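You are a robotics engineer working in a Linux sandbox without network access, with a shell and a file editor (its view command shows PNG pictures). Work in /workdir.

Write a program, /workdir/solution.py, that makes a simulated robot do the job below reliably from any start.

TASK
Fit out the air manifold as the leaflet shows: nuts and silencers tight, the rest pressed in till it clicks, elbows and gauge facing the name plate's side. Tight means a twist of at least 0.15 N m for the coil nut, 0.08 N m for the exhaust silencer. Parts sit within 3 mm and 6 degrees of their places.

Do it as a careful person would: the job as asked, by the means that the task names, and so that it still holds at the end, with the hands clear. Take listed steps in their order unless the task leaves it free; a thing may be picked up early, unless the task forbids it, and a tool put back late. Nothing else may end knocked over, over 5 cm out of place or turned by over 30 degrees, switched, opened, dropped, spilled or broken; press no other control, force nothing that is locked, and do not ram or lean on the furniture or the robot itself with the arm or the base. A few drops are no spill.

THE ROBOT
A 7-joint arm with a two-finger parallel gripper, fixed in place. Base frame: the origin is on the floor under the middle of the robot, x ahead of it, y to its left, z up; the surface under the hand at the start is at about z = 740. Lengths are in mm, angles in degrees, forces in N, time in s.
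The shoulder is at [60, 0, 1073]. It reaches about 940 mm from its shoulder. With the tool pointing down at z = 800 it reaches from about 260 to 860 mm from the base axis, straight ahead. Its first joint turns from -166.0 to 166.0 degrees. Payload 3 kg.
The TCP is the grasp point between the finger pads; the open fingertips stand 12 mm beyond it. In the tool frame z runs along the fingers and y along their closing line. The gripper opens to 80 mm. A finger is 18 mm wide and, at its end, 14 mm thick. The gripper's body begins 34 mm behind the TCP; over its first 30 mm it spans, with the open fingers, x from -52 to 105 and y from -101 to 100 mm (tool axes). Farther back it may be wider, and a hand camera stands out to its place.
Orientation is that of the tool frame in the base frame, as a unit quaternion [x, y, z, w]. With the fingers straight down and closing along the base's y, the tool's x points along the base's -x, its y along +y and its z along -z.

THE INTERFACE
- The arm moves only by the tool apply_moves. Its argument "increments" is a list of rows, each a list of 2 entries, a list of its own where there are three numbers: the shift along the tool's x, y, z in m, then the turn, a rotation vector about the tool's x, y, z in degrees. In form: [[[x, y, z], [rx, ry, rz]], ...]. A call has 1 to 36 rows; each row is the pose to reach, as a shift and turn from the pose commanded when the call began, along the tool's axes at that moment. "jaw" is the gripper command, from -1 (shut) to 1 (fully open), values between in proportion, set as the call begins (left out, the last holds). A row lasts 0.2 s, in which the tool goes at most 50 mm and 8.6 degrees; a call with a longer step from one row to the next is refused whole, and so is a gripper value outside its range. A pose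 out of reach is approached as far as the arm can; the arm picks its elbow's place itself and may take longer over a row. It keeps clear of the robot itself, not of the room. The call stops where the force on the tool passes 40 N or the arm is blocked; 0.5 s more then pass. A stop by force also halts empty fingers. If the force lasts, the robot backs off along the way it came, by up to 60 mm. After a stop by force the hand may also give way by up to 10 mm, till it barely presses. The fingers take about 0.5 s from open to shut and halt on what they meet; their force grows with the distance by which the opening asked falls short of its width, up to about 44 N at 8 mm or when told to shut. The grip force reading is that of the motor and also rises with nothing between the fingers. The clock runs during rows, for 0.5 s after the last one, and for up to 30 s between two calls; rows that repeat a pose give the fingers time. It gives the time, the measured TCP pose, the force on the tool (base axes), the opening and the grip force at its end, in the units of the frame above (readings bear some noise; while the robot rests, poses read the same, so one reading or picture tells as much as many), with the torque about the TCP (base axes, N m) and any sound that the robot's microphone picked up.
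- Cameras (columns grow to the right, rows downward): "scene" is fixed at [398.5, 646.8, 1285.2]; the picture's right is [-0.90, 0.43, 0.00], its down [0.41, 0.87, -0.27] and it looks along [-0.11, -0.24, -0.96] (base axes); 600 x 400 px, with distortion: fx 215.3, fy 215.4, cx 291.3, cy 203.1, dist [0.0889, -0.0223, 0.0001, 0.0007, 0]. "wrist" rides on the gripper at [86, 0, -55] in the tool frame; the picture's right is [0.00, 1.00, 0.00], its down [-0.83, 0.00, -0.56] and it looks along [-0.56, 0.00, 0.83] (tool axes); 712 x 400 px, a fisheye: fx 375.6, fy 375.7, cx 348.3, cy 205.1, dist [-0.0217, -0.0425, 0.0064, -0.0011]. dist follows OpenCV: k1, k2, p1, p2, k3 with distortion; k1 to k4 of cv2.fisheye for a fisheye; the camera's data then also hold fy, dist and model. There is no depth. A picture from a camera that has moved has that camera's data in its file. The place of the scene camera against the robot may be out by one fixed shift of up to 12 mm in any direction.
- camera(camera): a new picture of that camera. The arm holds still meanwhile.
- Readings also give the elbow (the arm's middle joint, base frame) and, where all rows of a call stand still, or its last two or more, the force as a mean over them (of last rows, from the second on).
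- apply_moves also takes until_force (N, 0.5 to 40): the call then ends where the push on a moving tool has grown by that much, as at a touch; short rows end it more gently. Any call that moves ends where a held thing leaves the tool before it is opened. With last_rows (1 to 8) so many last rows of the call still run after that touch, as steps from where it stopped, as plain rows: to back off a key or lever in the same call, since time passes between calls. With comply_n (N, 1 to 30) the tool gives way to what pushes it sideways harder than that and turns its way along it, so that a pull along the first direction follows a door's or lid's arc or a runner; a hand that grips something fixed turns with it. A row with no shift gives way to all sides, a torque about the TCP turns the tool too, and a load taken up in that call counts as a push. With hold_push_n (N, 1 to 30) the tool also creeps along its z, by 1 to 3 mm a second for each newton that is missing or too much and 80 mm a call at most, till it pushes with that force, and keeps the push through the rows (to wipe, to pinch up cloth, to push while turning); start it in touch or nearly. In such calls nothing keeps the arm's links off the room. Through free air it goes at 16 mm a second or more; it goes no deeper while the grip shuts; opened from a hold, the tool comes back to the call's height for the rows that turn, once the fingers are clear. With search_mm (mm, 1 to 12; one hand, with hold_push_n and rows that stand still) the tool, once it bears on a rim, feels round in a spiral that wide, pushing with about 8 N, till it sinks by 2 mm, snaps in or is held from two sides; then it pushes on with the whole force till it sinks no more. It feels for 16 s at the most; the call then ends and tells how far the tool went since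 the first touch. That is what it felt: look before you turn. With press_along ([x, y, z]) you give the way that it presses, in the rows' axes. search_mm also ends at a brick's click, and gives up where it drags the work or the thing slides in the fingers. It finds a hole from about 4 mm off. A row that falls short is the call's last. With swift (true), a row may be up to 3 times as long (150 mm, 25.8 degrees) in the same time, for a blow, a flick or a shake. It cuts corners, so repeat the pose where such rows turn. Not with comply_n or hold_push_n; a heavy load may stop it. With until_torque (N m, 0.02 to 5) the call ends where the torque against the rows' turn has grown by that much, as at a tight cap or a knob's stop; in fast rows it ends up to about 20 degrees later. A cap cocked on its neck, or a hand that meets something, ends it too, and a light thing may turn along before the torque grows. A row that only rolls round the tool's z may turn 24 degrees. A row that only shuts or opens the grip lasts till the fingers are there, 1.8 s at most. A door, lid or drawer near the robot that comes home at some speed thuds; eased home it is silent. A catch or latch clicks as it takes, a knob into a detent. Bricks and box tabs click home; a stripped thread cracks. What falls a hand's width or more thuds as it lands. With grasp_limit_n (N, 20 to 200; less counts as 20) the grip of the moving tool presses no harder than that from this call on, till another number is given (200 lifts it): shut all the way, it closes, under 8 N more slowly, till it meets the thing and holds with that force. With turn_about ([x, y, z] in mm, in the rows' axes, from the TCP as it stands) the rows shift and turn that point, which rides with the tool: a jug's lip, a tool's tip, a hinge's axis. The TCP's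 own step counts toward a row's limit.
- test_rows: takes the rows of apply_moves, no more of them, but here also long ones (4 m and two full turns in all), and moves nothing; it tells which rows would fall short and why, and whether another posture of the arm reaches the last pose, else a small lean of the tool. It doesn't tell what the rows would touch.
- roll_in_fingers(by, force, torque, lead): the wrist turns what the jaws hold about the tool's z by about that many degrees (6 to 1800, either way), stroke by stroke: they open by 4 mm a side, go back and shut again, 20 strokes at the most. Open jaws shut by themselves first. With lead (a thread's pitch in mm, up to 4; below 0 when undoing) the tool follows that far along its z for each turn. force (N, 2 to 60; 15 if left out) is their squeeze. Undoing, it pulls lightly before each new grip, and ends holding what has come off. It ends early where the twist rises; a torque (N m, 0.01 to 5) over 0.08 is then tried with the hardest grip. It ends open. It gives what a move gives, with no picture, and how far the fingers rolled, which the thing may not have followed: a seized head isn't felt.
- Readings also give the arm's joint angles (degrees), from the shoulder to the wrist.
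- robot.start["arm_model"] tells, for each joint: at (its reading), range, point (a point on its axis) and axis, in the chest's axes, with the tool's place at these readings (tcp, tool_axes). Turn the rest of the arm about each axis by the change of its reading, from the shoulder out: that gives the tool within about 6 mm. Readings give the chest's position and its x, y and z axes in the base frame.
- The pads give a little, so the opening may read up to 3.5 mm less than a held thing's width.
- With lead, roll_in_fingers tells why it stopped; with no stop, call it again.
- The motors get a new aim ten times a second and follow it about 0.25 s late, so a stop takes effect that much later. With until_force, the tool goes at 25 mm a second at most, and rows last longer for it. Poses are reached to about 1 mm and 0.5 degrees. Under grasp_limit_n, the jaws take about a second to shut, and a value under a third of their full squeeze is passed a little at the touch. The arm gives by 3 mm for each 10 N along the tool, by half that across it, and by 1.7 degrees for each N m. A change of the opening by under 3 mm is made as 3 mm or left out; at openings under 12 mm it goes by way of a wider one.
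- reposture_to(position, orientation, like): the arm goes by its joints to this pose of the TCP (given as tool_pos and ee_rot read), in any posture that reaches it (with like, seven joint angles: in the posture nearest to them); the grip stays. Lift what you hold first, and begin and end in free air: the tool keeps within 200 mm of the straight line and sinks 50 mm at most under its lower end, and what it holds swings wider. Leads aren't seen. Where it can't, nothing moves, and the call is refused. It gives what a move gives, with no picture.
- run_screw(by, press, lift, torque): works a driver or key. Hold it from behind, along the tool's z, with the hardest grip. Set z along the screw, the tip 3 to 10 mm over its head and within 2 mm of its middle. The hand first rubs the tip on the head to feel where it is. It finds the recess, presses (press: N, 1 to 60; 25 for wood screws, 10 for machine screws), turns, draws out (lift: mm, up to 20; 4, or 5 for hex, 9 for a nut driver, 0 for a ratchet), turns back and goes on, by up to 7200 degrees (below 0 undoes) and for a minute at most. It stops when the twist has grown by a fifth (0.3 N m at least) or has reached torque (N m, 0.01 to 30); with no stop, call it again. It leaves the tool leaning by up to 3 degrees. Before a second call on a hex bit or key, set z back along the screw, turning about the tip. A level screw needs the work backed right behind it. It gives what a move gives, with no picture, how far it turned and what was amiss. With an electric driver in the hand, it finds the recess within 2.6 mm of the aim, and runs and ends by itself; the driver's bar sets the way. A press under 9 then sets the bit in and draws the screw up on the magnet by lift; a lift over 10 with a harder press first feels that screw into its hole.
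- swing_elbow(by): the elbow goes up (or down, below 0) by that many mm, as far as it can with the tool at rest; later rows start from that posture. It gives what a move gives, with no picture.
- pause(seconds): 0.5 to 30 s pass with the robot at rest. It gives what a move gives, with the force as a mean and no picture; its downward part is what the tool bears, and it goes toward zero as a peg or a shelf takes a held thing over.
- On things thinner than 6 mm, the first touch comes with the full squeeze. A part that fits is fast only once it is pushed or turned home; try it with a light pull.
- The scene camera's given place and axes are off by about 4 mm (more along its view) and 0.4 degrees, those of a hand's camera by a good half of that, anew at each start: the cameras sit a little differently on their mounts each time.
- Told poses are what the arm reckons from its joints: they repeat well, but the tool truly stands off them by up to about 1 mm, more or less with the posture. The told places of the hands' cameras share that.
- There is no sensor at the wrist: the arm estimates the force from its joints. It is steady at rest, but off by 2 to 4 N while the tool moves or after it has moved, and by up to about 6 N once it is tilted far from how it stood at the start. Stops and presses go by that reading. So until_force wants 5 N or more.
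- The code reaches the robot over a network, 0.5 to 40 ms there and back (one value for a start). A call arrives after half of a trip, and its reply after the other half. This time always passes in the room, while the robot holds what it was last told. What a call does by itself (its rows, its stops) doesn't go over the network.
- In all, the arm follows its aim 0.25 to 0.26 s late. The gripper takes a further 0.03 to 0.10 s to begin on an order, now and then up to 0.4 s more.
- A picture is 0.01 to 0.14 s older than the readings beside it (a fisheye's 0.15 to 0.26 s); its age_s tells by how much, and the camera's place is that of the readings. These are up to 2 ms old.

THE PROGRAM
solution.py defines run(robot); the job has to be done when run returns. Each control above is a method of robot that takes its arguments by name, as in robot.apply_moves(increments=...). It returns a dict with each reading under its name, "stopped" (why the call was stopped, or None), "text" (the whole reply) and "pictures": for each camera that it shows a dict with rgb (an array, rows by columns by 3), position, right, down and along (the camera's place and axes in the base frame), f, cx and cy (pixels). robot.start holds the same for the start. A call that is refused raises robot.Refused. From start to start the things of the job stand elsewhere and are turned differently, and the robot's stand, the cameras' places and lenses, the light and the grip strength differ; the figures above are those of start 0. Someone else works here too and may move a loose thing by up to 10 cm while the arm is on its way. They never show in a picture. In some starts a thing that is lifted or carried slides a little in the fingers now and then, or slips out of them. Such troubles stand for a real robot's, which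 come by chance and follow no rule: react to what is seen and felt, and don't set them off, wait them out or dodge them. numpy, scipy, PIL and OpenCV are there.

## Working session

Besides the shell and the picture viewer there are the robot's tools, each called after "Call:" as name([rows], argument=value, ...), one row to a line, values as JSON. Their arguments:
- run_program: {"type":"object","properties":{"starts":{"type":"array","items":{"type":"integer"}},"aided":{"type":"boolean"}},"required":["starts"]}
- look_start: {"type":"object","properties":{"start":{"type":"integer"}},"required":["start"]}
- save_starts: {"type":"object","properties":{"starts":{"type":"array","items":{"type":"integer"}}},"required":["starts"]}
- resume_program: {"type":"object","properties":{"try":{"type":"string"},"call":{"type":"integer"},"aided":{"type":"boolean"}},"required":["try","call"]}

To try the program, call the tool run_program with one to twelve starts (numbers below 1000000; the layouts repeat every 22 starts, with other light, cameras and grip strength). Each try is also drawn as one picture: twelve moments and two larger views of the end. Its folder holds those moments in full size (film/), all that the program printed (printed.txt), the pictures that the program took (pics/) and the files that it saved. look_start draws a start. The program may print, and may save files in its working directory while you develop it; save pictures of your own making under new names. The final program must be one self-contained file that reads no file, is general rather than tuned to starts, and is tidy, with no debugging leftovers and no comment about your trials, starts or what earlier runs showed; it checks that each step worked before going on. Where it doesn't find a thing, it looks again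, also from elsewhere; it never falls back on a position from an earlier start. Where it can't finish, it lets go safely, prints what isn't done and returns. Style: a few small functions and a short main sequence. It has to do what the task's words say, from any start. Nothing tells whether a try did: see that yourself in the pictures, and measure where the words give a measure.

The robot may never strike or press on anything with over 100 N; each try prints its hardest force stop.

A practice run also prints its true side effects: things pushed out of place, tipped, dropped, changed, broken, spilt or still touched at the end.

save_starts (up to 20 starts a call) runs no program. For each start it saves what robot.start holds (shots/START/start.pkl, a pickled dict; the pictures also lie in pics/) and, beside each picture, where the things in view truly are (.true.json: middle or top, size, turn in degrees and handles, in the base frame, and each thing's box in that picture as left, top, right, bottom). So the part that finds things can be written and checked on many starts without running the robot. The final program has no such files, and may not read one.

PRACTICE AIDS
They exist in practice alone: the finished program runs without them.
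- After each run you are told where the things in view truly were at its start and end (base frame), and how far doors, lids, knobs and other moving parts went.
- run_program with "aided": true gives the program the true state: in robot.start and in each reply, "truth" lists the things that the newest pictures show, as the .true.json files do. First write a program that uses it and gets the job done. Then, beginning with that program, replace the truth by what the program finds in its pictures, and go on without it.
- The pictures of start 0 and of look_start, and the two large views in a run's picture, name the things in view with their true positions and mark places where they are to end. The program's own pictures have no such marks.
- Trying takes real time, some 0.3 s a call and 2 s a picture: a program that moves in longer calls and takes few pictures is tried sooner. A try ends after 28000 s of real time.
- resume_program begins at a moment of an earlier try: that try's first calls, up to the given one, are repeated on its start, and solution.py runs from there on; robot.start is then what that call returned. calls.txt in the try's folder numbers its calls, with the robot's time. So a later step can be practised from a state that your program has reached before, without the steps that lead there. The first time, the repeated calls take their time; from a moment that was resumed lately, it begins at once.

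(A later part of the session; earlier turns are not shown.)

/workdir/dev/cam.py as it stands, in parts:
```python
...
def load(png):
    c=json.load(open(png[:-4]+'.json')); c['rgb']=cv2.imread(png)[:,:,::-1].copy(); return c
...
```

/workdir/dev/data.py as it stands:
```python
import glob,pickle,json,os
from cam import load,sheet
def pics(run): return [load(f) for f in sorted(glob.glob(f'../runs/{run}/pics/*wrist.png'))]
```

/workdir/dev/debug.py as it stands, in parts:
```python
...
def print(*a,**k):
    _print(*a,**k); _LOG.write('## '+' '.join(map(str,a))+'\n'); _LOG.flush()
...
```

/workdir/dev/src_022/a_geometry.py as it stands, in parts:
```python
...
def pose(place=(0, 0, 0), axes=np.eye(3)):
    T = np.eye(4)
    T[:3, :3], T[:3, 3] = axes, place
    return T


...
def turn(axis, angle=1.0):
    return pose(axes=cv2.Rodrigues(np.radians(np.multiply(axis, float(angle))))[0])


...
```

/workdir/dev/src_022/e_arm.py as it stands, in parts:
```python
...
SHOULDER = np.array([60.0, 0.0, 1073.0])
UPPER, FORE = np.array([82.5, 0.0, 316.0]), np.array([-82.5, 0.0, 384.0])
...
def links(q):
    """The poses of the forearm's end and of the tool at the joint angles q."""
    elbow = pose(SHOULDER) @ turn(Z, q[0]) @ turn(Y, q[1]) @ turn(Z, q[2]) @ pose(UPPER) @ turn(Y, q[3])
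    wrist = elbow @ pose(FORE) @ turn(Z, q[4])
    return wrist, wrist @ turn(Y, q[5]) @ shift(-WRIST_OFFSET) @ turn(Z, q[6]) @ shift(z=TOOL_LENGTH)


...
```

```bash
cd /workdir/dev && cat src/b_shapes.py src/c_view.py
```

```text
# ---------------------------------------------------------------- shapes

class Solid:
    """A convex piece of one colour, with points spread along its edges."""

    def __init__(self, colour, corners, at=np.eye(4), step=1.0):
        self.colour, self.corners = colour, carry(at, corners)
        self.centre = (self.corners.min(0) + self.corners.max(0)) / 2
        self.radius = norm(self.corners - self.centre, axis=1).max()
        hull = ConvexHull(self.corners)
        self.planes = np.unique(hull.equations.round(4), axis=0)
        samples = []
        for i, (facet, others) in enumerate(zip(hull.simplices, hull.neighbors)):
            for k, j in enumerate(others):
                n1, n2 = hull.equations[i, :3], hull.equations[j, :3]
                if i < j and n1 @ n2 < 0.999:
                    a, b = self.corners[np.delete(facet, k)]
                    count = max(1, round(norm(b - a) / step))
                    samples += [(a + (b - a) * (s + 0.5) / count, unit(b - a), n1, n2) for s in range(count)]
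        self.edges = np.array(samples)

    def depth(self, eye, rays):
        """How far each ray runs till it meets the solid."""
        slope = rays @ self.planes[:, :3].T
        t = -(self.planes[:, :3] @ eye + self.planes[:, 3]) / np.where(slope == 0, 1e-12, slope)
        enter, leave = np.where(slope < 0, t, 0).max(1), np.where(slope >= 0, t, np.inf).min(1)
        return np.where(enter < leave, enter, np.inf)


def rod(colour, *rings, sides=20, at=np.eye(4)):
    """A round or many-sided bar along z; each ring is (z, width)."""
    a = np.arange(sides) * 2 * np.pi / sides
    return Solid(colour, [(w / 2 * np.cos(t), w / 2 * np.sin(t), z) for z, w in rings for t in a], at)


def box(colour, xs, ys, zs, bevel=(0, 0, 0), at=np.eye(4), step=1.0):
    corners = np.array([(x, y, z) for x in xs for y in ys for z in zs], float)
    inward = np.sign(corners.mean(0) - corners) * bevel
    cut = [corners + inward * (1 - np.eye(3)[k]) for k in range(3) if bevel[k]]
    return Solid(colour, np.vstack(cut or [corners]), at, step)


def disc(colour, width, x, y, z, at=np.eye(4)):
    return rod(colour, (z - 0.1, width), (z + 0.05, width), at=at @ shift(x, y))


def stem(colour):
    return rod(colour, (-14, 6), (-13.2, 7.6), (0, 7.6))


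@dataclass(eq=False)
class Thing:
    name: str
    solids: list
    pose: np.ndarray
    blur: float = 0.0  # the distance from which a loose part was made out; infinite if a thing may have been moved
    doubts: int = 0  # how often it has been made out differently
    host: "Thing" = None  # the rack or the block in whose hole the hand has put it

    def corners(self):
        return carry(self.pose, np.vstack([s.corners for s in self.solids]))

    def centre(self):
        corners = np.vstack([s.corners for s in self.solids])
        return carry(self.pose, (corners.min(0) + corners.max(0)) / 2)

    def at(self, T):
        return replace(self, pose=T)

    def joined(self, parts):
        return replace(self, solids=self.solids + [Solid(s.colour, s.corners, inv(self.pose) @ part.pose)
                                                   for part in parts for s in part.solids])


# ---------------------------------------------------------------- the things of the job

# A part's z points up from its shoulder when it is fitted; its -y then faces the name plate's side.
FRONT = turn(X, 90)
SHAPES = {
    "silencer": [rod("bronze", (9, 15), (25.5, 15), (28, 10)), rod("brass", (0, 19.5), (9, 19.5), sides=6, at=turn(Z, 30)),
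                 rod("brass", (-5, 9.2), (0, 9.2))],
    "coil": [box("black", (-14, 14), (-15, 15), (0, 32), (2.5, 2.5, 0)), box("black", (-14, 14), (17, 45), (0, 14)),
             disc("black", 11.3, 0, 0, 32), box("black", (-7.2, 7.2), (23.8, 38.2), (13.9, 14.05)),
             box("white", (-9, 9), (-15.05, -14.9), (11, 23))],
    "nut": [rod("brass", (0, 22.6), (12, 22.6), sides=28), disc("brass", 8, 0, 0, 12)],
    "plug": [box("grey", (-13, 13), (-11.9, 13), (0, 26.2), (1.8, 1.8, 1.8)), box("black", (-5.9, 5.9), (-5.9, 5.9), (-7.5, 0)),
             rod("black", (-18.7, 14), (-13, 14), sides=8, at=shift(z=13.5) @ FRONT @ turn(Z, 22.5)),
             disc("brass", 6, 0, -3.9, 26.6)],
    "elbow": [rod("white", (0, 14), (22, 14), (24, 10)), rod("white", (0, 13.6), (20, 13.6), at=shift(z=16) @ FRONT),
              rod("blue", (20, 12), (23, 12), at=shift(z=16) @ FRONT), stem("black")],
    "cap": [rod("red", (0, 14), (15, 14), (16, 12)), stem("red")],
    "gauge": [rod("black", (-10, 38.5), (-9, 40.5), (9, 40.5), (10, 38.5), sides=32, at=shift(z=33) @ FRONT),
              disc("white", 38, 0, 0, 10, at=shift(z=33) @ FRONT), disc("gloss", 38, 0, 0, 10, at=shift(z=33) @ inv(FRONT)),
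              box("brass", (-6.8, 6.8), (-6.8, 6.8), (0, 14)), stem("brass")],
}

# The ways in which a part can rest on a flat top, the usual and the rare ones, by which of its sides is then down.
SIDES = [(1, 0, 0), (-1, 0, 0)]
RESTS = {
    "silencer": ([(1, 0, 0.06)], [-Z, Z]),
    "coil": ([-Z], SIDES + [-Y, Z, (0, 5, 8.5)]),
    "nut": ([-Z], [X]),
    "plug": (SIDES, [-Y, Y, -Z, Z, (0, 8, -7), (0, 7, 8), (8, 7, 0), (-8, 7, 0), (3, 7, 3), (-3, 7, 3), (3, 7, -3), (-3, 7, -3)]),
    "elbow": (SIDES, [-Z, Z, Y]),
    "cap": ([X], [-Z, Z]),
    "gauge": ([-Y, Y], [(5, 0, -2), (-5, 0, -2)]),
}

# The block and the racks have their origin in the middle of their top.
PORTS = [(x, -26) for x in range(-80, 81, 32)] + [(-117, 0)]
EXHAUSTS = [(117, 23), (117, -23)]
STEMS = [(0, 14), (-64, 14), (64, 14)]
STEM_HOLES = [(x, y) for x in (-85, -35, 15) for y in (-34, 8)] + [(75, 30)]
THREAD_HOLES = [(-60, 48), (75, -34)]
PEG_HOLES = [(-62, 0), (0, 0), (62, 0)]
TABLE_TOP, LEAFLET_SLOPE = 740.0, turn(X, 62)
SCENERY = {
    "table": [box("table", (-600, 600), (-350, 350), (-0.2, 0), step=8)],
    "leaflet": [box("hidden", (-210, 210), (0, 297), (-0.2, 0), at=LEAFLET_SLOPE, step=6)],
    "leaflet's room": [Solid("hidden", [(x, *at) for x in (-213, 213) for at in ((-3, 0), (138, 265), (240, 0))], step=500)],
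    "block": [box("blue", (-134, 134), (-42, 42), (-30, 0), step=3),
              box("grey", (-150, 150), (-50, 50), (-34, -30), step=6),
              box("white", (-55, 55), (-42.3, -42), (-23, -8.5), step=6)]
             + [disc("brass", 15, *at, 0) for at in PORTS] + [disc("black", 8.9, *at, 0.1) for at in PORTS]
             + [disc("black", 10.3, *at, 0) for at in EXHAUSTS]
             + [rod("grey", *rings, at=shift(*at)) for at in STEMS for rings in (((0, 10), (30, 10)), ((30, 8), (41, 8)))],
    "rack": [box("wood", (-110, 110), (-65, 65), (-20, 0), step=3)]
            + [disc("black", 8.4, *at, 0) for at in STEM_HOLES] + [disc("black", 10.2, *at, 0) for at in THREAD_HOLES],
    "plug rack": [box("wood", (-95, 95), (-25, 25), (-16, 0), step=3)] + [disc("black", 17.4, *at, 0) for at in PEG_HOLES],
}
# ---------------------------------------------------------------- pictures

MOUNT = pose((86.66, -0.2, -55.4), np.array([[0, 1, 0], [-0.82688, 0, -0.56238], [-0.56238, 0, 0.82688]]).T)
FINGER = [Solid("hidden", [(x, y, z) for x in (-10, 10) for y, z in
                         ((-0.4, 12.6), (15, 12.6), (-0.4, -6.6), (10, -34), (27, -34), (27, -21))], step=50)]

# Mean and spread of warmth, greenness and log brightness against the table's, and how greenness follows warmth.
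COLOURS = {
    "table": ((0.00, 0.000, -0.10), (0.028, 0.011, 0.33), 0.06),
    "white": ((-0.16, -0.030, 0.22), (0.035, 0.012, 0.22), 0.12),
    "grey": ((-0.23, -0.043, -0.28), (0.045, 0.015, 0.22), 0.11),
    "black": ((-0.20, -0.050, -1.40), (0.090, 0.030, 0.33), 0.18),
    "gloss": ((-0.21, -0.047, -0.95), (0.080, 0.025, 0.60), 0.15),
    "wood": ((0.56, 0.057, -0.45), (0.090, 0.014, 0.28), 0.26),
    "bronze": ((0.70, 0.040, -0.58), (0.090, 0.015, 0.25), 0.20),
    "brass": ((0.75, 0.193, -0.65), (0.170, 0.022, 0.38), 0.31),
    "red": ((1.13, -0.600, -0.60), (0.280, 0.060, 0.35), -0.42),
    "blue": ((-1.20, -0.010, -0.55), (0.250, 0.055, 0.35), -0.05),
}
NAMES = list(COLOURS) + ["hidden", "room"]


def shades(rgb):
    log = np.log(rgb.astype(np.float32) + 6)
    return np.stack([log[..., 0] - log[..., 2], log[..., 1] - (log[..., 0] + log[..., 2]) / 2,
                     np.log(rgb.mean(-1, dtype=np.float32) + 6)], -1)


def table_shade(rgb, tint, widths=(0.04, 0.04)):
    """The most common shade near a tint."""
    seen = shades(rgb).reshape(-1, 3)
    for width in widths:
        weight = np.exp(-0.5 * (((seen[:, :2] - tint) * (1, 2.5) / width) ** 2).sum(1)) * (seen[:, 2] > 3.8) + 1e-9
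        shade = weight @ seen / weight.sum()
        tint = shade[:2]
    return shade


def sample(image, pixels):
    return cv2.remap(image, pixels.astype(np.float32), None, cv2.INTER_LINEAR, borderMode=cv2.BORDER_REPLICATE)


def trace(origin, things, rays):
    """How far each ray runs among these things, and the colour that it meets."""
    flat = rays.reshape(-1, 3)
    depth, colour = np.full(len(flat), np.inf), np.full(len(flat), NAMES.index("room"))
    for thing in things:
        eye = carry(inv(thing.pose), origin)
        for solid in thing.solids:
            towards = solid.centre - eye
            least = towards @ towards - solid.radius ** 2
            near = np.flatnonzero(flat @ (thing.pose[:3, :3] @ towards) > (np.sqrt(least) if least > 0 else -np.inf))
            if len(near):
                hit = solid.depth(eye, flat[near] @ thing.pose[:3, :3])
                nearer = hit < depth[near]
                depth[near[nearer]], colour[near[nearer]] = hit[nearer], NAMES.index(solid.colour)
    return depth.reshape(rays.shape[:-1]), colour.reshape(rays.shape[:-1])


class View:
    """One picture of the hand's camera; `fix` is how the camera truly sits on its mount."""

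    def __init__(self, picture, gap, fix, tint):
        axes = np.array([picture["right"], picture["down"], picture["along"]], float).T
        self.told = pose(picture["position"], Rotation.from_matrix(axes).as_matrix())
        self.tool = self.told @ inv(MOUNT)
        self.camera = self.told @ fix
        self.focal = np.array([picture["f"], picture["fy"]])
        self.centre = np.array([picture["cx"], picture["cy"]])
        self.dist = np.r_[picture["dist"][::-1], 1.0]
        self.rgb = cv2.GaussianBlur(picture["rgb"], (0, 0), 0.6)
        self.size = np.array(self.rgb.shape[1::-1])
        self.shade = table_shade(self.rgb[::4, ::4], tint)
        self.fingers = [Thing("finger", FINGER, self.tool @ turn(Z, side) @ shift(y=gap / 2)) for side in (0, 180)]

    @property
    def eye(self):
        return self.camera[:3, 3]

    def project(self, points):
        q = (points - self.eye) @ self.camera[:3, :3]
        r = np.maximum(np.hypot(q[..., 0], q[..., 1]), 1e-9)
        theta = np.minimum(np.arctan2(r, q[..., 2]), 1.4)
        return self.centre + self.focal * q[..., :2] * (theta * np.polyval(self.dist, theta ** 2) / r)[..., None]

    def rays(self, pixels):
        xy = (np.asarray(pixels, float) - self.centre) / self.focal
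        theta = r = norm(xy, axis=-1, keepdims=True)
        for _ in range(8):
            theta = np.minimum(r / np.polyval(self.dist, theta ** 2), 1.4)
        return np.concatenate([unit(xy) * np.sin(theta), np.cos(theta)], -1) @ self.camera[:3, :3].T

    def pixels(self, step=1):
        return np.stack(np.meshgrid(*(np.arange(0, n, step) for n in self.size)), -1)

    def shows(self, pixels):
        return ((pixels > 2) & (pixels < self.size - 3)).all(-1) & (norm(pixels - self.centre, axis=-1) < 0.46 * self.size[0])

    def likeness(self, pixels):
        """How much each of these pixels is like each colour, from 0 to 1."""
        rgb = sample(self.rgb, pixels)
        seen = shades(rgb) - self.shade.astype(np.float32)
        alike = np.zeros((len(NAMES),) + pixels.shape[:-1], np.float32)
        for k, (mean, spread, slope) in enumerate(COLOURS.values()):
            off = seen - np.float32(mean)
            off[..., 1] -= slope * off[..., 0]
            alike[k] = np.exp(-((off / np.float32(spread)) ** 2).sum(-1) / 10)
        glare = (rgb[..., 0] > 215) & (seen[..., 2] > 0.35)
        for name in ("brass", "white"):
            alike[NAMES.index(name)] = np.maximum(alike[NAMES.index(name)], 0.7 * glare)
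        return alike

    def trace(self, things, rays):
        return trace(self.eye, things + self.fingers, rays)


# ---------------------------------------------------------------- finding by colour

class Patch:
    """A straightened square of a picture about a point, with what each colour would explain better than `others`."""

    def __init__(self, view, centre, half, others):
        self.eye, self.half, self.range = view.eye, half, norm(centre - view.eye)
        ahead = unit(centre - view.eye)
        right = unit(np.cross(view.camera[:3, 1], ahead))
        self.axes = np.array([right, np.cross(ahead, right), ahead])
        steps = np.arange(-half, half + 1.0)
        self.rays = unit(np.stack(np.broadcast_arrays(steps, steps[:, None], self.range), -1) @ self.axes)
        pixels = view.project(view.eye + self.rays)
        self.depth, colour = view.trace(others, self.rays)
        alike = view.likeness(pixels)
        alike[NAMES.index("room")] = 0.6
        self.open = view.shows(pixels) & (colour != NAMES.index("hidden")) & (self.depth > self.range - 20)
        self.gain = (alike - np.take_along_axis(alike, colour[None], 0)) * self.open

    def flat(self, points):
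        q = (points - self.eye) @ self.axes.T
        return q[:, :2] * self.range / q[:, 2:] + self.half

    def match(self, thing, reach, normal=Z):
        """Shifts a thing by up to `reach` across `normal` to where it fits best; gives the score and the thing there."""
        size = 2 * (self.half - reach) + 1
        labels = np.full((size, size), 255, np.uint8)
        for solid in sorted(thing.solids, key=lambda s: -norm(carry(thing.pose, s.centre) - self.eye)):
            hull = cv2.convexHull(np.int32((self.flat(carry(thing.pose, solid.corners)) - reach) * 16))
            cv2.fillConvexPoly(labels, hull, NAMES.index(solid.colour), shift=4)
        scores = sum(cv2.matchTemplate(self.gain[k], np.float32(labels == k), cv2.TM_CCORR)
                     for k in {NAMES.index(solid.colour) for solid in thing.solids})
        _, score, _, (u, v) = cv2.minMaxLoc(scores)
        centre = thing.centre()
        ray = np.r_[self.flat(centre[None])[0] + (u, v) - reach - self.half, self.range] @ self.axes
        moved = self.eye + ray * ((centre - self.eye) @ normal) / (ray @ normal)
        return score, thing.at(pose(moved - centre) @ thing.pose)

    def presence(self, thing):
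        """How much better a thing explains the pixels that it covers, what share of it shows, and how large an area."""
        depth, colour = trace(self.eye, [thing], self.rays)
        covered = colour < len(COLOURS)
        shown = self.open & covered & (depth < self.depth)
        gain, area = np.take_along_axis(self.gain, colour[None], 0)[0], shown.sum()
        return gain[shown].sum() / max(area, 1), area / max(covered.sum(), area + 15), area


def presence(view, thing, others):
    """How much better a picture is explained with a thing than without it, and what share of the thing shows."""
    if not view.shows(view.project(thing.centre())):
        return 0.0, 0.0
    return Patch(view, thing.centre(), 38, others).presence(thing)[:2]


def find_slab(views, thing, size, height, others, table=None):
    """Lays the pictures out flat at a height, and gives the pose of the best rectangle of the thing's colour."""
    cell, half = (4, 190) if table else (8, 180)
    steps = cell * np.arange(-half, half + 1.0)
    frame = pose(np.r_[(table.pose if table else shift(400))[:2, 3], height])
    grid = carry(frame, np.stack(np.broadcast_arrays(steps, steps[:, None], 0), -1))
    total, weight = np.zeros(grid.shape[:2]), np.zeros(grid.shape[:2])
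    for view in views:
        pixels, offset = view.project(grid), grid - view.eye
        seen = view.shows(pixels)
        seen[seen] = view.trace(others, unit(offset[seen]))[0] > norm(offset[seen], axis=1)
        total += seen * (np.minimum(4 * view.likeness(pixels)[NAMES.index(thing.solids[0].colour)], 2) - 1)
        weight += seen
    votes = total / np.maximum(weight, 1)
    if table:
        votes[(abs(carry(inv(table.pose), grid)[..., :2]) > table.solids[0].corners[:, :2].max(0)).any(-1)] = -1
    inner = np.round(np.divide(size, cell)).astype(int)
    best = -np.inf, None
    for yaw in range(180):
        turned = cv2.warpAffine(votes, cv2.getRotationMatrix2D((half, half), yaw, 1), votes.shape)
        sums = [cv2.boxFilter(turned, -1, tuple((inner // 2 * 2 + 1 + rim).tolist()), normalize=False) for rim in (0, 6)]
        _, score, _, (u, v) = cv2.minMaxLoc(2 * sums[0] - sums[1])
        if score > best[0]:
            best = score, frame @ turn(Z, yaw) @ shift(steps[u], steps[v])
    return best[1]


def find_leaflet(views, table):
    """The pose of the leaflet, from where its foot and its sides hide the table."""
    rim = np.array([(x, 0, 0, 0, -1, 0) for x in range(-200, 201, 40)]
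                   + [(210 * side, y, 0, side, 0, 0) for side in (-1, 1) for y in range(20, 120, 20)])
    places = np.array([(x, y, 0) for x in range(-400, 401, 8) for y in range(0, 300, 6)])
    bare = [(view.likeness(view.pixels(2))[NAMES.index("table")] - 0.3) * np.isinf(view.trace([], view.rays(view.pixels(2)))[0])
            for view in views]
    best = -np.inf, None
    for yaw in range(-12, 13, 3):
        score = np.zeros(len(places))
        for side in (-1, 1):
            border = carry(turn(Z, yaw) @ LEAFLET_SLOPE, rim[:, :3] + 7 * side * rim[:, 3:])
            points = carry(table.pose, places[:, None] + border)
            for view, image in zip(views, bare):
                pixels = view.project(points)
                score += side * (sample(image, pixels / 2) * view.shows(pixels)).sum(1)
        if score.max() > best[0]:
            best = score.max(), table.pose @ pose(places[score.argmax()]) @ turn(Z, yaw)
    return best[1]


# ---------------------------------------------------------------- fitting by edges

def outline(view, thing, others):
    """Points and tangents of the edges of a thing that show in a picture."""
    point, tangent, n1, n2 = np.vstack([s.edges for s in thing.solids]).transpose(1, 0, 2)
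    towards = carry(inv(thing.pose), view.eye) - point
    front1, front2 = (towards * n1).sum(1) > 0, (towards * n2).sum(1) > 0
    sharp = (front1 != front2) | (front1 & ((n1 * n2).sum(1) < 0.55))
    point, tangent = carry(thing.pose, point[sharp]), tangent[sharp] @ thing.pose[:3, :3].T
    depth, _ = view.trace(others + [thing], unit(point - view.eye))
    shown = (depth > norm(point - view.eye, axis=1) - 1.5) & view.shows(view.project(point))
    return point[shown], tangent[shown]


def find_edges(view, points, tangents, reach):
    """Looks across each expected edge: its pixel, its normal, how far off it is seen, and how clearly."""
    pixels = view.project(points)
    normals = unit(view.project(points + 0.2 * tangents) - pixels) @ np.array([[0, 1], [-1, 0]])
    steps = np.arange(-reach - 1, reach + 1.01, 0.5)
    profile = sample(view.rgb.astype(np.float32), pixels[:, None] + steps[:, None] * normals[:, None])
    change = (profile[:, 2:] - profile[:, :-2]) / np.sqrt(profile.mean((1, 2), keepdims=True) + 10)
    grey = change.mean(2, keepdims=True)
    strength = np.sqrt(grey[..., 0] ** 2 + 4 * ((change - grey) ** 2).sum(2))
    peak = (strength[:, 1:-1] >= strength[:, 2:]) & (strength[:, 1:-1] > strength[:, :-2])
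    merit = peak * np.sqrt(strength[:, 1:-1]) * np.exp(-0.5 * (steps[2:-2] / reach) ** 2)
    k, rows = merit.argmax(1) + 1, np.arange(len(points))
    before, best, after = strength[rows, k - 1], strength[rows, k], strength[rows, k + 1]
    offsets = steps[k + 1] + np.clip(0.25 * (after - before) / (2 * best - before - after + 1e-6), -0.5, 0.5)
    return pixels, normals, offsets, np.clip(best - 0.3, 0, 1) * (merit.max(1) > 0)


def fit(views, thing, others, spread, reaches=(5, 3, 2, 2), axes=np.eye(3), fix=None):
    """Moves a thing till its edges lie on those seen; gives its pose and how well they then agree.

    `spread` is how far off its place and turn may be, along `axes`. With `fix`, the camera's seat is fitted too."""
    scale = np.r_[spread, () if fix is None else (3, 3, 3, 0.3, 0.3, 0.3)]

    def arrange(x):
        twist = x * scale
        for view in views if fix is not None else ():
            view.camera = view.told @ nudged(fix, twist[6:])
        return nudged(thing.pose, np.r_[axes @ twist[:3], axes @ twist[3:6]])

    x, agreement = np.zeros(len(scale)), 0.0
    for reach in np.round(np.multiply(reaches, max(1, 170 / norm(thing.centre() - views[0].eye)))):
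        T = arrange(x)
        outlines = [(view, *outline(view, thing.at(T), others)) for view in views]
        seen = [(view, points, *find_edges(view, points, tangents, reach))
                for view, points, tangents in outlines if len(points)]
        if not seen:
            break
        columns = []
        for step in np.eye(len(x)) * 0.01:
            move = arrange(x + step) @ inv(T)
            columns.append(np.concatenate([((view.project(carry(move, points)) - pixels) * normals).sum(1) / 0.01
                                           for view, points, pixels, normals, *_ in seen]))
        J, dx = np.array(columns).T, np.zeros(len(x))
        offsets, clarity = (np.concatenate([s[k] for s in seen]) for k in (4, 5))
        for _ in range(5):
            weight = clarity / (1 + ((offsets - J @ dx) / (reach / 3)) ** 2) ** 2
            dx = np.linalg.solve(J.T @ (J * weight[:, None]) + np.eye(len(x)), J.T @ (weight * offsets) - x)
        x, agreement = x + dx, weight.mean()
    return arrange(x), agreement
```

```bash
cd /workdir && for r in runs/022_* runs/023_*; do echo == $r; grep -n "genexpr<swing" $r/log.txt | awk -F: 'BEGIN{p=-9}{if($1!=p+1)print; p=$1}' | cut -c1-220; done; cat dev/x_restore.py
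```

```text
== runs/022_start88
== runs/022_start89
== runs/022_start90
== runs/022_start91
== runs/023_start92
== runs/023_start93
== runs/023_start94
== runs/023_start95
== runs/023_start96
== runs/023_start97


def restore(robot,run,n):
    st=_pk.load(open(f'/workdir/runs/{run}/v{n:04d}.pkl','rb'))['state']
    th=lambda rows:[Thing(n,SHAPES.get(n) or SCENERY["leaflet's room" if n=='leaflet' else n],T,b) for n,T,b in rows]
    _S['calls']=n-1
    bench=Bench(Arm(robot))
    bench.scenery={t.name:t for t in th(st['scenery'])}; bench.fitted=th(st['fitted']); bench.loose=th(st['loose'])
    for t in bench.fitted+bench.loose:
        if t.blur==0 or t in bench.fitted: t.host=min((bench.scenery[n] for n in SLABS),key=lambda h:norm(h.pose[:3,3]-t.pose[:3,3])) if t in bench.loose else bench.scenery['block']
    bench.arm.held=(th(st['held'])+[None])[0]
    bench.fix,bench.tint,bench.spots,bench.doubt=st['fix'],st['tint'],st['spots'],st['doubt']
    return bench
```

```bash
cd /workdir && grep -h -i "short\|robot's body\|out of reach\|blocked" runs/022_*/log.txt runs/023_*/log.txt | cut -c1-420 | head -40; head -30 runs/023_start93/calls.txt | cut -c1-250
```

```text
187 t459.1 move<<genexpr><swing [-44.9, 648.3, 846.0] F[0.7, 0.0, -1.4] gap 55.1 q7 119 out of reach, approached as far as the arm can: row 4 (row 4: the arm would meet the robot's body; short by 5.0 mm and 2.0 degrees) | joints allow a turn about the tool's z of: [0.0, -340.0]
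188 t459.8 move<go_straight<travel [-45.8, 649.2, 841.9] F[2.8, -2.1, 2.2] gap 55.1 q7 119 out of reach, approached as far as the arm can: row 1 (row 1: the arm would meet the robot's body; short by 4.0 mm and 0.0 degrees) | joints allow a turn about the tool's z of: [0.0, -340.0]
191 t462.6 move<take<take [-45.9, 649.1, 841.8] F[1.9, -1.3, 0.3] gap 24.8 q7 119 out of reach, approached as far as the arm can: row 1 (row 1: the arm would meet the robot's body; short by 3.0 mm and 2.0 degrees) | joints allow a turn about the tool's z of: [0.0, -340.0]
192 t463.5 move<take<take [-45.9, 649.4, 838.4] F[1.2, -1.5, -0.1] gap 24.8 q7 119 out of reach, approached as far as the arm can: row 2 (row 2: the arm would meet the robot's body; short by 6.0 mm and 0.0 degrees) | joints allow a turn about the tool's z of: [0.0, -340.0]
203 t479.1 move<<genexpr><swing [-46.2, 648.6, 846.7] F[1.4, -1.2, -0.2] gap 54.7 q7 119 out of reach, approached as far as the arm can: row 4 (row 4: the arm would meet the robot's body; short by 4.0 mm and 2.0 degrees) | joints allow a turn about the tool's z of: [0.0, -340.0]
204 t479.9 move<go_straight<travel [-45.6, 648.9, 844.1] F[1.1, -1.6, -0.2] gap 54.7 q7 119 out of reach, approached as far as the arm can: row 1 (row 1: the arm would meet the robot's body; short by 6.0 mm and 0.0 degrees) | joints allow a turn about the tool's z of: [0.0, -340.0]
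207 t483.1 move<take<take [-45.7, 649.0, 842.9] F[0.6, -2.6, -0.3] gap 24.5 q7 119 out of reach, approached as far as the arm can: row 1 (row 1: the arm would meet the robot's body; short by 3.0 mm and 2.0 degrees) | joints allow a turn about the tool's z of: [0.0, -340.0]
208 t484.1 move<take<take [-46.2, 649.5, 839.9] F[2.0, -0.9, 0.5] gap 24.5 q7 119 out of reach, approached as far as the arm can: row 2 (row 2: the arm would meet the robot's body; short by 6.0 mm and 0.0 degrees) | joints allow a turn about the tool's z of: [0.0, -340.0]
219 t499.1 move<<genexpr><swing [-45.9, 648.3, 847.4] F[2.8, -1.6, -2.9] gap 54.7 q7 119 out of reach, approached as far as the arm can: row 4 (row 4: the arm would meet the robot's body; short by 4.0 mm and 2.0 degrees) | joints allow a turn about the tool's z of: [0.0, -340.0]
220 t499.8 move<go_straight<travel [-46.0, 648.5, 843.6] F[1.8, 0.1, -0.1] gap 54.7 q7 119 out of reach, approached as far as the arm can: row 1 (row 1: the arm would meet the robot's body; short by 6.0 mm and 0.0 degrees) | joints allow a turn about the tool's z of: [0.0, -340.0]
223 t503.1 move<take<take [-46.1, 648.5, 843.7] F[1.4, -0.1, -0.1] gap 24.8 q7 119 out of reach, approached as far as the arm can: row 1 (row 1: the arm would meet the robot's body; short by 3.0 mm and 2.0 degrees) | joints allow a turn about the tool's z of: [0.0, -340.0]
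224 t504.0 move<take<take [-46.2, 648.8, 839.9] F[0.9, -1.5, -1.0] gap 24.8 q7 119 out of reach, approached as far as the arm can: row 2 (row 2: the arm would meet the robot's body; short by 6.0 mm and 0.0 degrees) | joints allow a turn about the tool's z of: [0.0, -340.0]
235 t518.9 move<<genexpr><swing [-46.6, 649.0, 847.4] F[2.0, -1.0, -1.5] gap 55.1 q7 119 out of reach, approached as far as the arm can: row 3 (row 3: the arm would meet the robot's body; short by 3.0 mm and 2.0 degrees) | joints allow a turn about the tool's z of: [0.0, -340.0]
236 t519.6 move<go_straight<travel [-46.6, 648.9, 845.1] F[1.6, -1.7, -0.7] gap 55.1 q7 119 out of reach, approached as far as the arm can: row 1 (row 1: the arm would meet the robot's body; short by 7.0 mm and 0.0 degrees) | joints allow a turn about the tool's z of: [0.0, -340.0]
240 t523.4 move<take<take [-46.9, 649.0, 841.4] F[0.9, 0.6, 1.6] gap 24.8 q7 119 out of reach, approached as far as the arm can: row 2 (row 2: the arm would meet the robot's body; short by 6.0 mm and 0.0 degrees) | joints allow a turn about the tool's z of: [0.0, -340.0]
882 t2231.2 move<<genexpr><swing [-74.6, 643.4, 801.8] F[2.3, -1.0, -1.0] gap 69.8 q7 100 joints allow a turn about the tool's z of: [0.0, -330.0] | stops so far: 1 | stopped in row 3: the arm was blocked (arm near the robot's body); the commanded pose is now the measured one
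1116 t2770.4 move<<genexpr><swing [475.3, 606.5, 882.0] F[1.1, 1.6, 0.3] gap 12.6 q7 -209 out of reach, approached as far as the arm can: row 2 (row 2: joint 6, 7 at its end (1 is at the shoulder); short by 11.0 mm and 4.0 degrees) | joints allow a turn about the tool's z of: [330.0, 0.0] | stops so far: 1, the hardest at 40 N
1117 t2771.2 move<<genexpr><swing [473.0, 605.8, 880.7] F[1.5, 2.9, 0.6] gap 12.6 q7 -208 out of reach, approached as far as the arm can: row 1 (row 1: joint 6, 7 at its end (1 is at the shoulder); short by 12.0 mm and 5.0 degrees) | joints allow a turn about the tool's z of: [330.0, 0.0] | stops so far: 1, the hardest at 40 N
1118 t2771.9 move<<genexpr><swing [469.8, 603.6, 879.2] F[0.3, 0.5, -0.2] gap 12.6 q7 -208 out of reach, approached as far as the arm can: row 1 (row 1: joint 6, 7 at its end (1 is at the shoulder); short by 9.0 mm and 5.0 degrees) | joints allow a turn about the tool's z of: [330.0, 0.0] | stops so far: 1, the hardest at 40 N
1119 t2772.6 move<<genexpr><swing [468.8, 600.7, 877.9] F[0.4, 1.5, 0.6] gap 12.6 q7 -207 out of reach, approached as far as the arm can: row 1 (row 1: joint 6, 7 at its end (1 is at the shoulder); short by 10.0 mm and 5.0 degrees) | joints allow a turn about the tool's z of: [330.0, 0.0] | stops so far: 1, the hardest at 40 N
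641 t1785.3 move<<genexpr><swing [725.4, 391.2, 879.9] F[-3.2, 0.1, 2.3] gap 30.5 q7 -144 out of reach, approached as far as the arm can: row 2 (row 2: joint 2, 6 at its end (1 is at the shoulder); short by 7.0 mm and 8.0 degrees) | joints allow a turn about the tool's z of: [280.0, -60.0] | stops so far: 2, the hardest at 52 N
1 0.7 s apply_moves
2 2.8 s reposture_to
3 5.4 s reposture_to
4 6.4 s pause
5 6.4 s camera
6 8.0 s reposture_to
7 9.0 s pause
8 9.1 s camera
9 11.3 s reposture_to
10 12.3 s pause
11 12.4 s camera
12 14.4 s reposture_to
13 15.4 s pause
14 15.5 s camera
15 17.2 s reposture_to
16 20.1 s reposture_to
17 21.1 s pause
18 21.2 s camera
19 22.9 s reposture_to
20 25.4 s reposture_to
21 26.5 s pause
22 26.5 s camera
23 28.9 s reposture_to
24 29.9 s pause
25 29.9 s camera
26 31.6 s reposture_to
27 32.6 s pause
28 32.6 s camera
29 34.8 s reposture_to
30 35.8 s pause
```

```bash
cd /workdir && for r in runs/022_* runs/023_*; do echo == $r; grep -n "<genexpr><swing" $r/log.txt | awk -F: 'BEGIN{p=-9}{if($1!=p+1)print; p=$1}' | cut -c1-120; done; sed -n 175,192p runs/023_start93/calls.txt; grep -n "^18[0-9] " runs/023_start93/log.txt | cut -c1-150
```

```text
== runs/022_start88
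788:648 t1818.1 move<<genexpr><swing [723.6, 246.5, 847.7] F[-0.5, -1.0, -0.9] gap 30.8 q7 -96 joints allow a turn about
825:678 t1859.5 move<<genexpr><swing [791.9, 164.1, 847.1] F[-2.6, -0.2, 0.6] gap 30.8 q7 -83 joints allow a turn about 
1414:1115 t2651.4 move<<genexpr><swing [135.0, 468.9, 843.6] F[-0.6, -2.4, -1.3] gap 12.6 q7 -169 joints allow a turn ab
== runs/022_start89
== runs/022_start90
45:44 t52.5 move<<genexpr><swing [-192.9, 497.1, 1034.4] F[0.9, 0.7, 0.6] gap 80.2 q7 2 joints allow a turn about the to
== runs/022_start91
== runs/023_start92
87:77 t123.4 move<<genexpr><swing [241.4, 475.4, 851.2] F[-1.3, -0.6, -0.3] gap 13.6 q7 -91 joints allow a turn about th
954:773 t2035.4 move<<genexpr><swing [230.4, 753.6, 846.9] F[1.3, 0.4, 0.5] gap 29.0 q7 -93 joints allow a turn about th
1156:928 t2312.0 move<<genexpr><swing [47.7, 768.4, 872.2] F[0.6, -0.1, -0.1] gap 12.5 q7 -59 joints allow a turn about 
== runs/023_start93
219:185 t456.0 move<<genexpr><swing [-11.5, 640.1, 808.2] F[2.7, 0.0, -0.5] gap 55.1 q7 71 joints allow a turn about the
239:201 t476.3 move<<genexpr><swing [-13.1, 641.5, 828.4] F[-0.2, -1.4, -1.4] gap 54.7 q7 72 joints allow a turn about t
259:217 t496.2 move<<genexpr><swing [-12.4, 641.4, 828.6] F[0.0, -1.6, -1.2] gap 54.7 q7 73 joints allow a turn about th
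279:233 t516.2 move<<genexpr><swing [-12.1, 641.5, 828.9] F[-0.9, -1.3, -1.7] gap 55.1 q7 73 joints allow a turn about t
1091:880 t2228.3 move<<genexpr><swing [-23.3, 646.6, 809.6] F[0.7, -1.4, -2.2] gap 69.8 q7 67 joints allow a turn about 
1096:883 t2237.0 move<<genexpr><swing [-75.0, 642.5, 802.0] F[3.4, -1.4, -1.3] gap 69.8 q7 112 joints allow a turn about
== runs/023_start94
1115:903 t2292.9 move<<genexpr><swing [256.4, 357.0, 877.9] F[0.0, -2.2, -2.1] gap 12.5 q7 -165 joints allow a turn abou
1250:1006 t2489.3 move<<genexpr><swing [88.7, 490.0, 841.4] F[-0.3, -1.3, -1.5] gap 12.5 q7 -163 joints allow a turn abo
== runs/023_start95
1392:1109 t2761.2 move<<genexpr><swing [423.7, 333.7, 888.9] F[-0.1, 0.2, -0.2] gap 12.6 q7 -65 joints allow a turn abou
== runs/023_start96
853:685 t1872.5 move<<genexpr><swing [225.0, 573.8, 835.2] F[-1.7, -3.2, -4.6] gap 70.2 q7 75 joints allow a turn about 
== runs/023_start97
96:84 t152.8 move<<genexpr><swing [-31.0, 655.0, 827.3] F[0.2, -0.8, 0.8] gap 54.9 q7 67 joints allow a turn about the t
773:633 t1772.3 move<<genexpr><swing [466.4, 329.3, 827.3] F[-2.6, -1.6, 1.0] gap 30.5 q7 -59 joints allow a turn about 
780:639 t1782.4 move<<genexpr><swing [722.6, 375.8, 875.7] F[-4.8, 0.7, 0.5] gap 30.5 q7 -77 joints allow a turn about t
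175 438.3 s reposture_to
176 440.8 s apply_moves
177 442.5 s apply_moves
178 443.4 s apply_moves
179 444.9 s apply_moves
180 447.0 s apply_moves
181 450.9 s reposture_to
182 451.9 s pause
183 451.9 s camera
184 454.6 s apply_moves
185 456.0 s apply_moves
186 457.3 s apply_moves
187 459.1 s apply_moves
188 459.8 s apply_moves
189 460.8 s pause
190 460.8 s camera
191 462.6 s apply_moves
192 463.5 s apply_moves
212:180 t447.0 move<grip<travel [-36.8, 648.8, 803.4] F[2.7, -1.4, -3.8] gap 79.9 q7 -84 joints allow a turn about the tool's z of: [140.0, -150.0]
213:181 t450.9 swing<travel<look_down_at [3.1, 664.0, 855.0] F[0.4, -1.1, -3.8] gap 79.9 q7 50 
214:182 t451.9 _picture<look<look_down_at [3.1, 664.0, 854.9] F[0.4, -1.1, -3.8] gap 79.9 q7 50 
218:184 t454.6 move<grip<travel [3.1, 664.0, 854.9] F[0.4, -1.2, -3.8] gap 55.1 q7 50 joints allow a turn about the tool's z of: [70.0, -300.0]
219:185 t456.0 move<<genexpr><swing [-11.5, 640.1, 808.2] F[2.7, 0.0, -0.5] gap 55.1 q7 71 joints allow a turn about the tool's z of: [60.0, -310.0]
220:186 t457.3 move<<genexpr><swing [-20.8, 636.8, 807.3] F[1.5, 0.1, -2.7] gap 55.1 q7 92 joints allow a turn about the tool's z of: [30.0, -330.0]
221:187 t459.1 move<<genexpr><swing [-44.9, 648.3, 846.0] F[0.7, 0.0, -1.4] gap 55.1 q7 119 out of reach, approached as far as the arm can: row 4 (row
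222:188 t459.8 move<go_straight<travel [-45.8, 649.2, 841.9] F[2.8, -2.1, 2.2] gap 55.1 q7 119 out of reach, approached as far as the arm can: row 1 (
223:189 t460.8 _picture<look<take [-45.8, 649.1, 841.8] F[2.8, -2.2, 2.2] gap 55.1 q7 119 
```

```bash
cd /workdir/dev && cat lib.py | head -30; python3 - <<'E'
from lib import *
import pickle
np.set_printoptions(precision=1,suppress=True,linewidth=200)
for run,n in (('023_start93',183),('023_start93',190),('023_start93',206),('023_start93',885),('023_start93',878)):
    st=pickle.load(open(f'/workdir/runs/{run}/v{n:04d}.pkl','rb'))['state']
    q=st['joints']; w,t=links(q)
    el=(pose(SHOULDER) @ turn(Z, q[0]) @ turn(Y, q[1]) @ turn(Z, q[2]) @ pose(UPPER))[:3,3]
    print(run,n,q,'tool',t[:3,3],'z',t[:3,2]*100,'x',t[:3,0]*100,'wrist',w[:3,3],'elbow',el)
E
ls /workdir/runs/023_start93 | grep -v "^v" ; ls /workdir/runs/023_start93/film | head -20
```

```text
import sys,time,glob as _g
for f in sorted(_g.glob('/workdir/dev/src/*.py')): exec(compile(open(f).read(),f,'exec'))
from data import *
np.set_printoptions(precision=1,suppress=True,linewidth=200)
def overlay(v,things,others=(),k=1,gamma=.7,color=(0,255,0)):
    im=cv2.resize((255*(v.rgb/255)**gamma).astype(np.uint8),None,fx=k,fy=k,interpolation=cv2.INTER_CUBIC)
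    for t in things:
        P,_=outline(v,t,[o for o in others if o is not t])
        for p in (v.project(P)+.5)*k-.5: cv2.circle(im,(int(round(p[0])),int(round(p[1]))),0,color,-1)
    return im
def crop(v,t,others=(),size=200,half=None):
    P,_=outline(v,t,[o for o in others if o is not t]); px=v.project(P); cs=v.project(t.corners()); c=(cs.max(0)+cs.min(0))/2; h=half or (cs.max(0)-cs.min(0)).max()/2+10; s=size/2/h
    im=cv2.warpAffine((255*(v.rgb/255)**.65).astype(np.uint8),np.array([[s,0,size/2-s*c[0]],[0,s,size/2-s*c[1]]]),(size,size),flags=cv2.INTER_CUBIC)
    for p in (px-c)*s+size/2: cv2.circle(im,(int(round(p[0])),int(round(p[1]))),0,(0,255,0),-1)
    return im
def load_scene(run):
    tint,fix,poses=pickle.load(open(f'/tmp/scene_{run}.pkl','rb'))
    return [View(p,0,fix,tint) for p in pics(run)[1:]],[Thing(n,SCENERY[n],T) for n,T in poses.items()]
KIND={'solenoid coil':'coil','coil nut':'nut','coil plug':'plug','elbow fitting':'elbow','blanking cap':'cap'}
def truth(s):
    d={}
    for c in ('scene','wrist'):
        for t in json.load(open(f'../shots/{s%22}/pics/000_{c}.true.json'))['things']: d[tuple(t['centre'])]=t
    return list(d.values())
def rundir(r): return _g.glob(f'../runs/{r}*')[0] if '_' not in str(r) else f'../runs/{r}'
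def things_of(rows): return [Thing(n,SHAPES.get(n) or SCENERY["leaflet's room" if n=='leaflet' else n],T,b,0,(n in SHAPES and b==0) or None) for n,T,b in rows]
def load_view(run,n,fix=None):
    d=pickle.load(open(f'{rundir(run)}/v{n:04d}.pkl','rb')); st=d['state']
    p=dict(d['cam']); p['rgb']=cv2.imread(sorted(_g.glob(f'{rundir(run)}/pics/*_wrist.png'),key=lambda f:int(f.split('/')[-1].split('_')[0]))[-len(numbers(run)):][numbers(run).index(n)])[:,:,::-1].copy()
    if fix is not None: st['fix'],st['tint']=fix
023_start93 183 [86.8 44.   0.6 86.1 33.4 68.4 49.6] tool [  2.3 664.1 855.4] z [-52.8 -19.3 -82.7] x [-77.8 -28.2  56.2] wrist [  90.1  625.  1058.8] elbow [  74.7  278.5 1243. ]
023_start93 190 [117.2  41.8 -14.2  93.9 -21.   56.2 118.6] tool [-45.9 649.1 841.9] z [ 47.3  -1.9 -88.1] x [-88.1  -1.6 -47.2] wrist [-106.2  576.4 1046. ] elbow [ -45.5  249.6 1255.3]
023_start93 206 [117.9  41.9 -15.1  93.6 -20.2  56.7 118.8] tool [-45.1 649.4 844. ] z [ 47.5  -2.4 -88. ] x [-88.   -0.2 -47.5] wrist [-106.9  577.4 1047.9] elbow [ -47.5  249.  1255. ]
023_start93 885 [115.6  40.6 -10.5 104.2 -40.2  36.1 111.4] tool [-75.3 643.1 802.9] z [ 43.2  24.8 -86.7] x [-75.4 -42.8 -49.8] wrist [-100.   534.3  998.2] elbow [ -41.9  247.5 1260.1]
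023_start93 878 [87.7 44.   2.6 86.7 32.8 66.4 51.9] tool [-25.7 663.9 853.2] z [-52.4 -19.4 -82.9] x [-78.  -28.1  55.9] wrist [  64.1  623.8 1055.5] elbow [  67.4  278.7 1243.1]
calls.txt
film
film.png
final.pkl
log.txt
pics
printed.txt
solution.py
survey.pkl
00_0s.png
01_46s.png
02_140s.png
03_224s.png
04_370s.png
05_585s.png
06_909s.png
07_1123s.png
08_1392s.png
09_1719s.png
10_2228s.png
11_2716s.png
```

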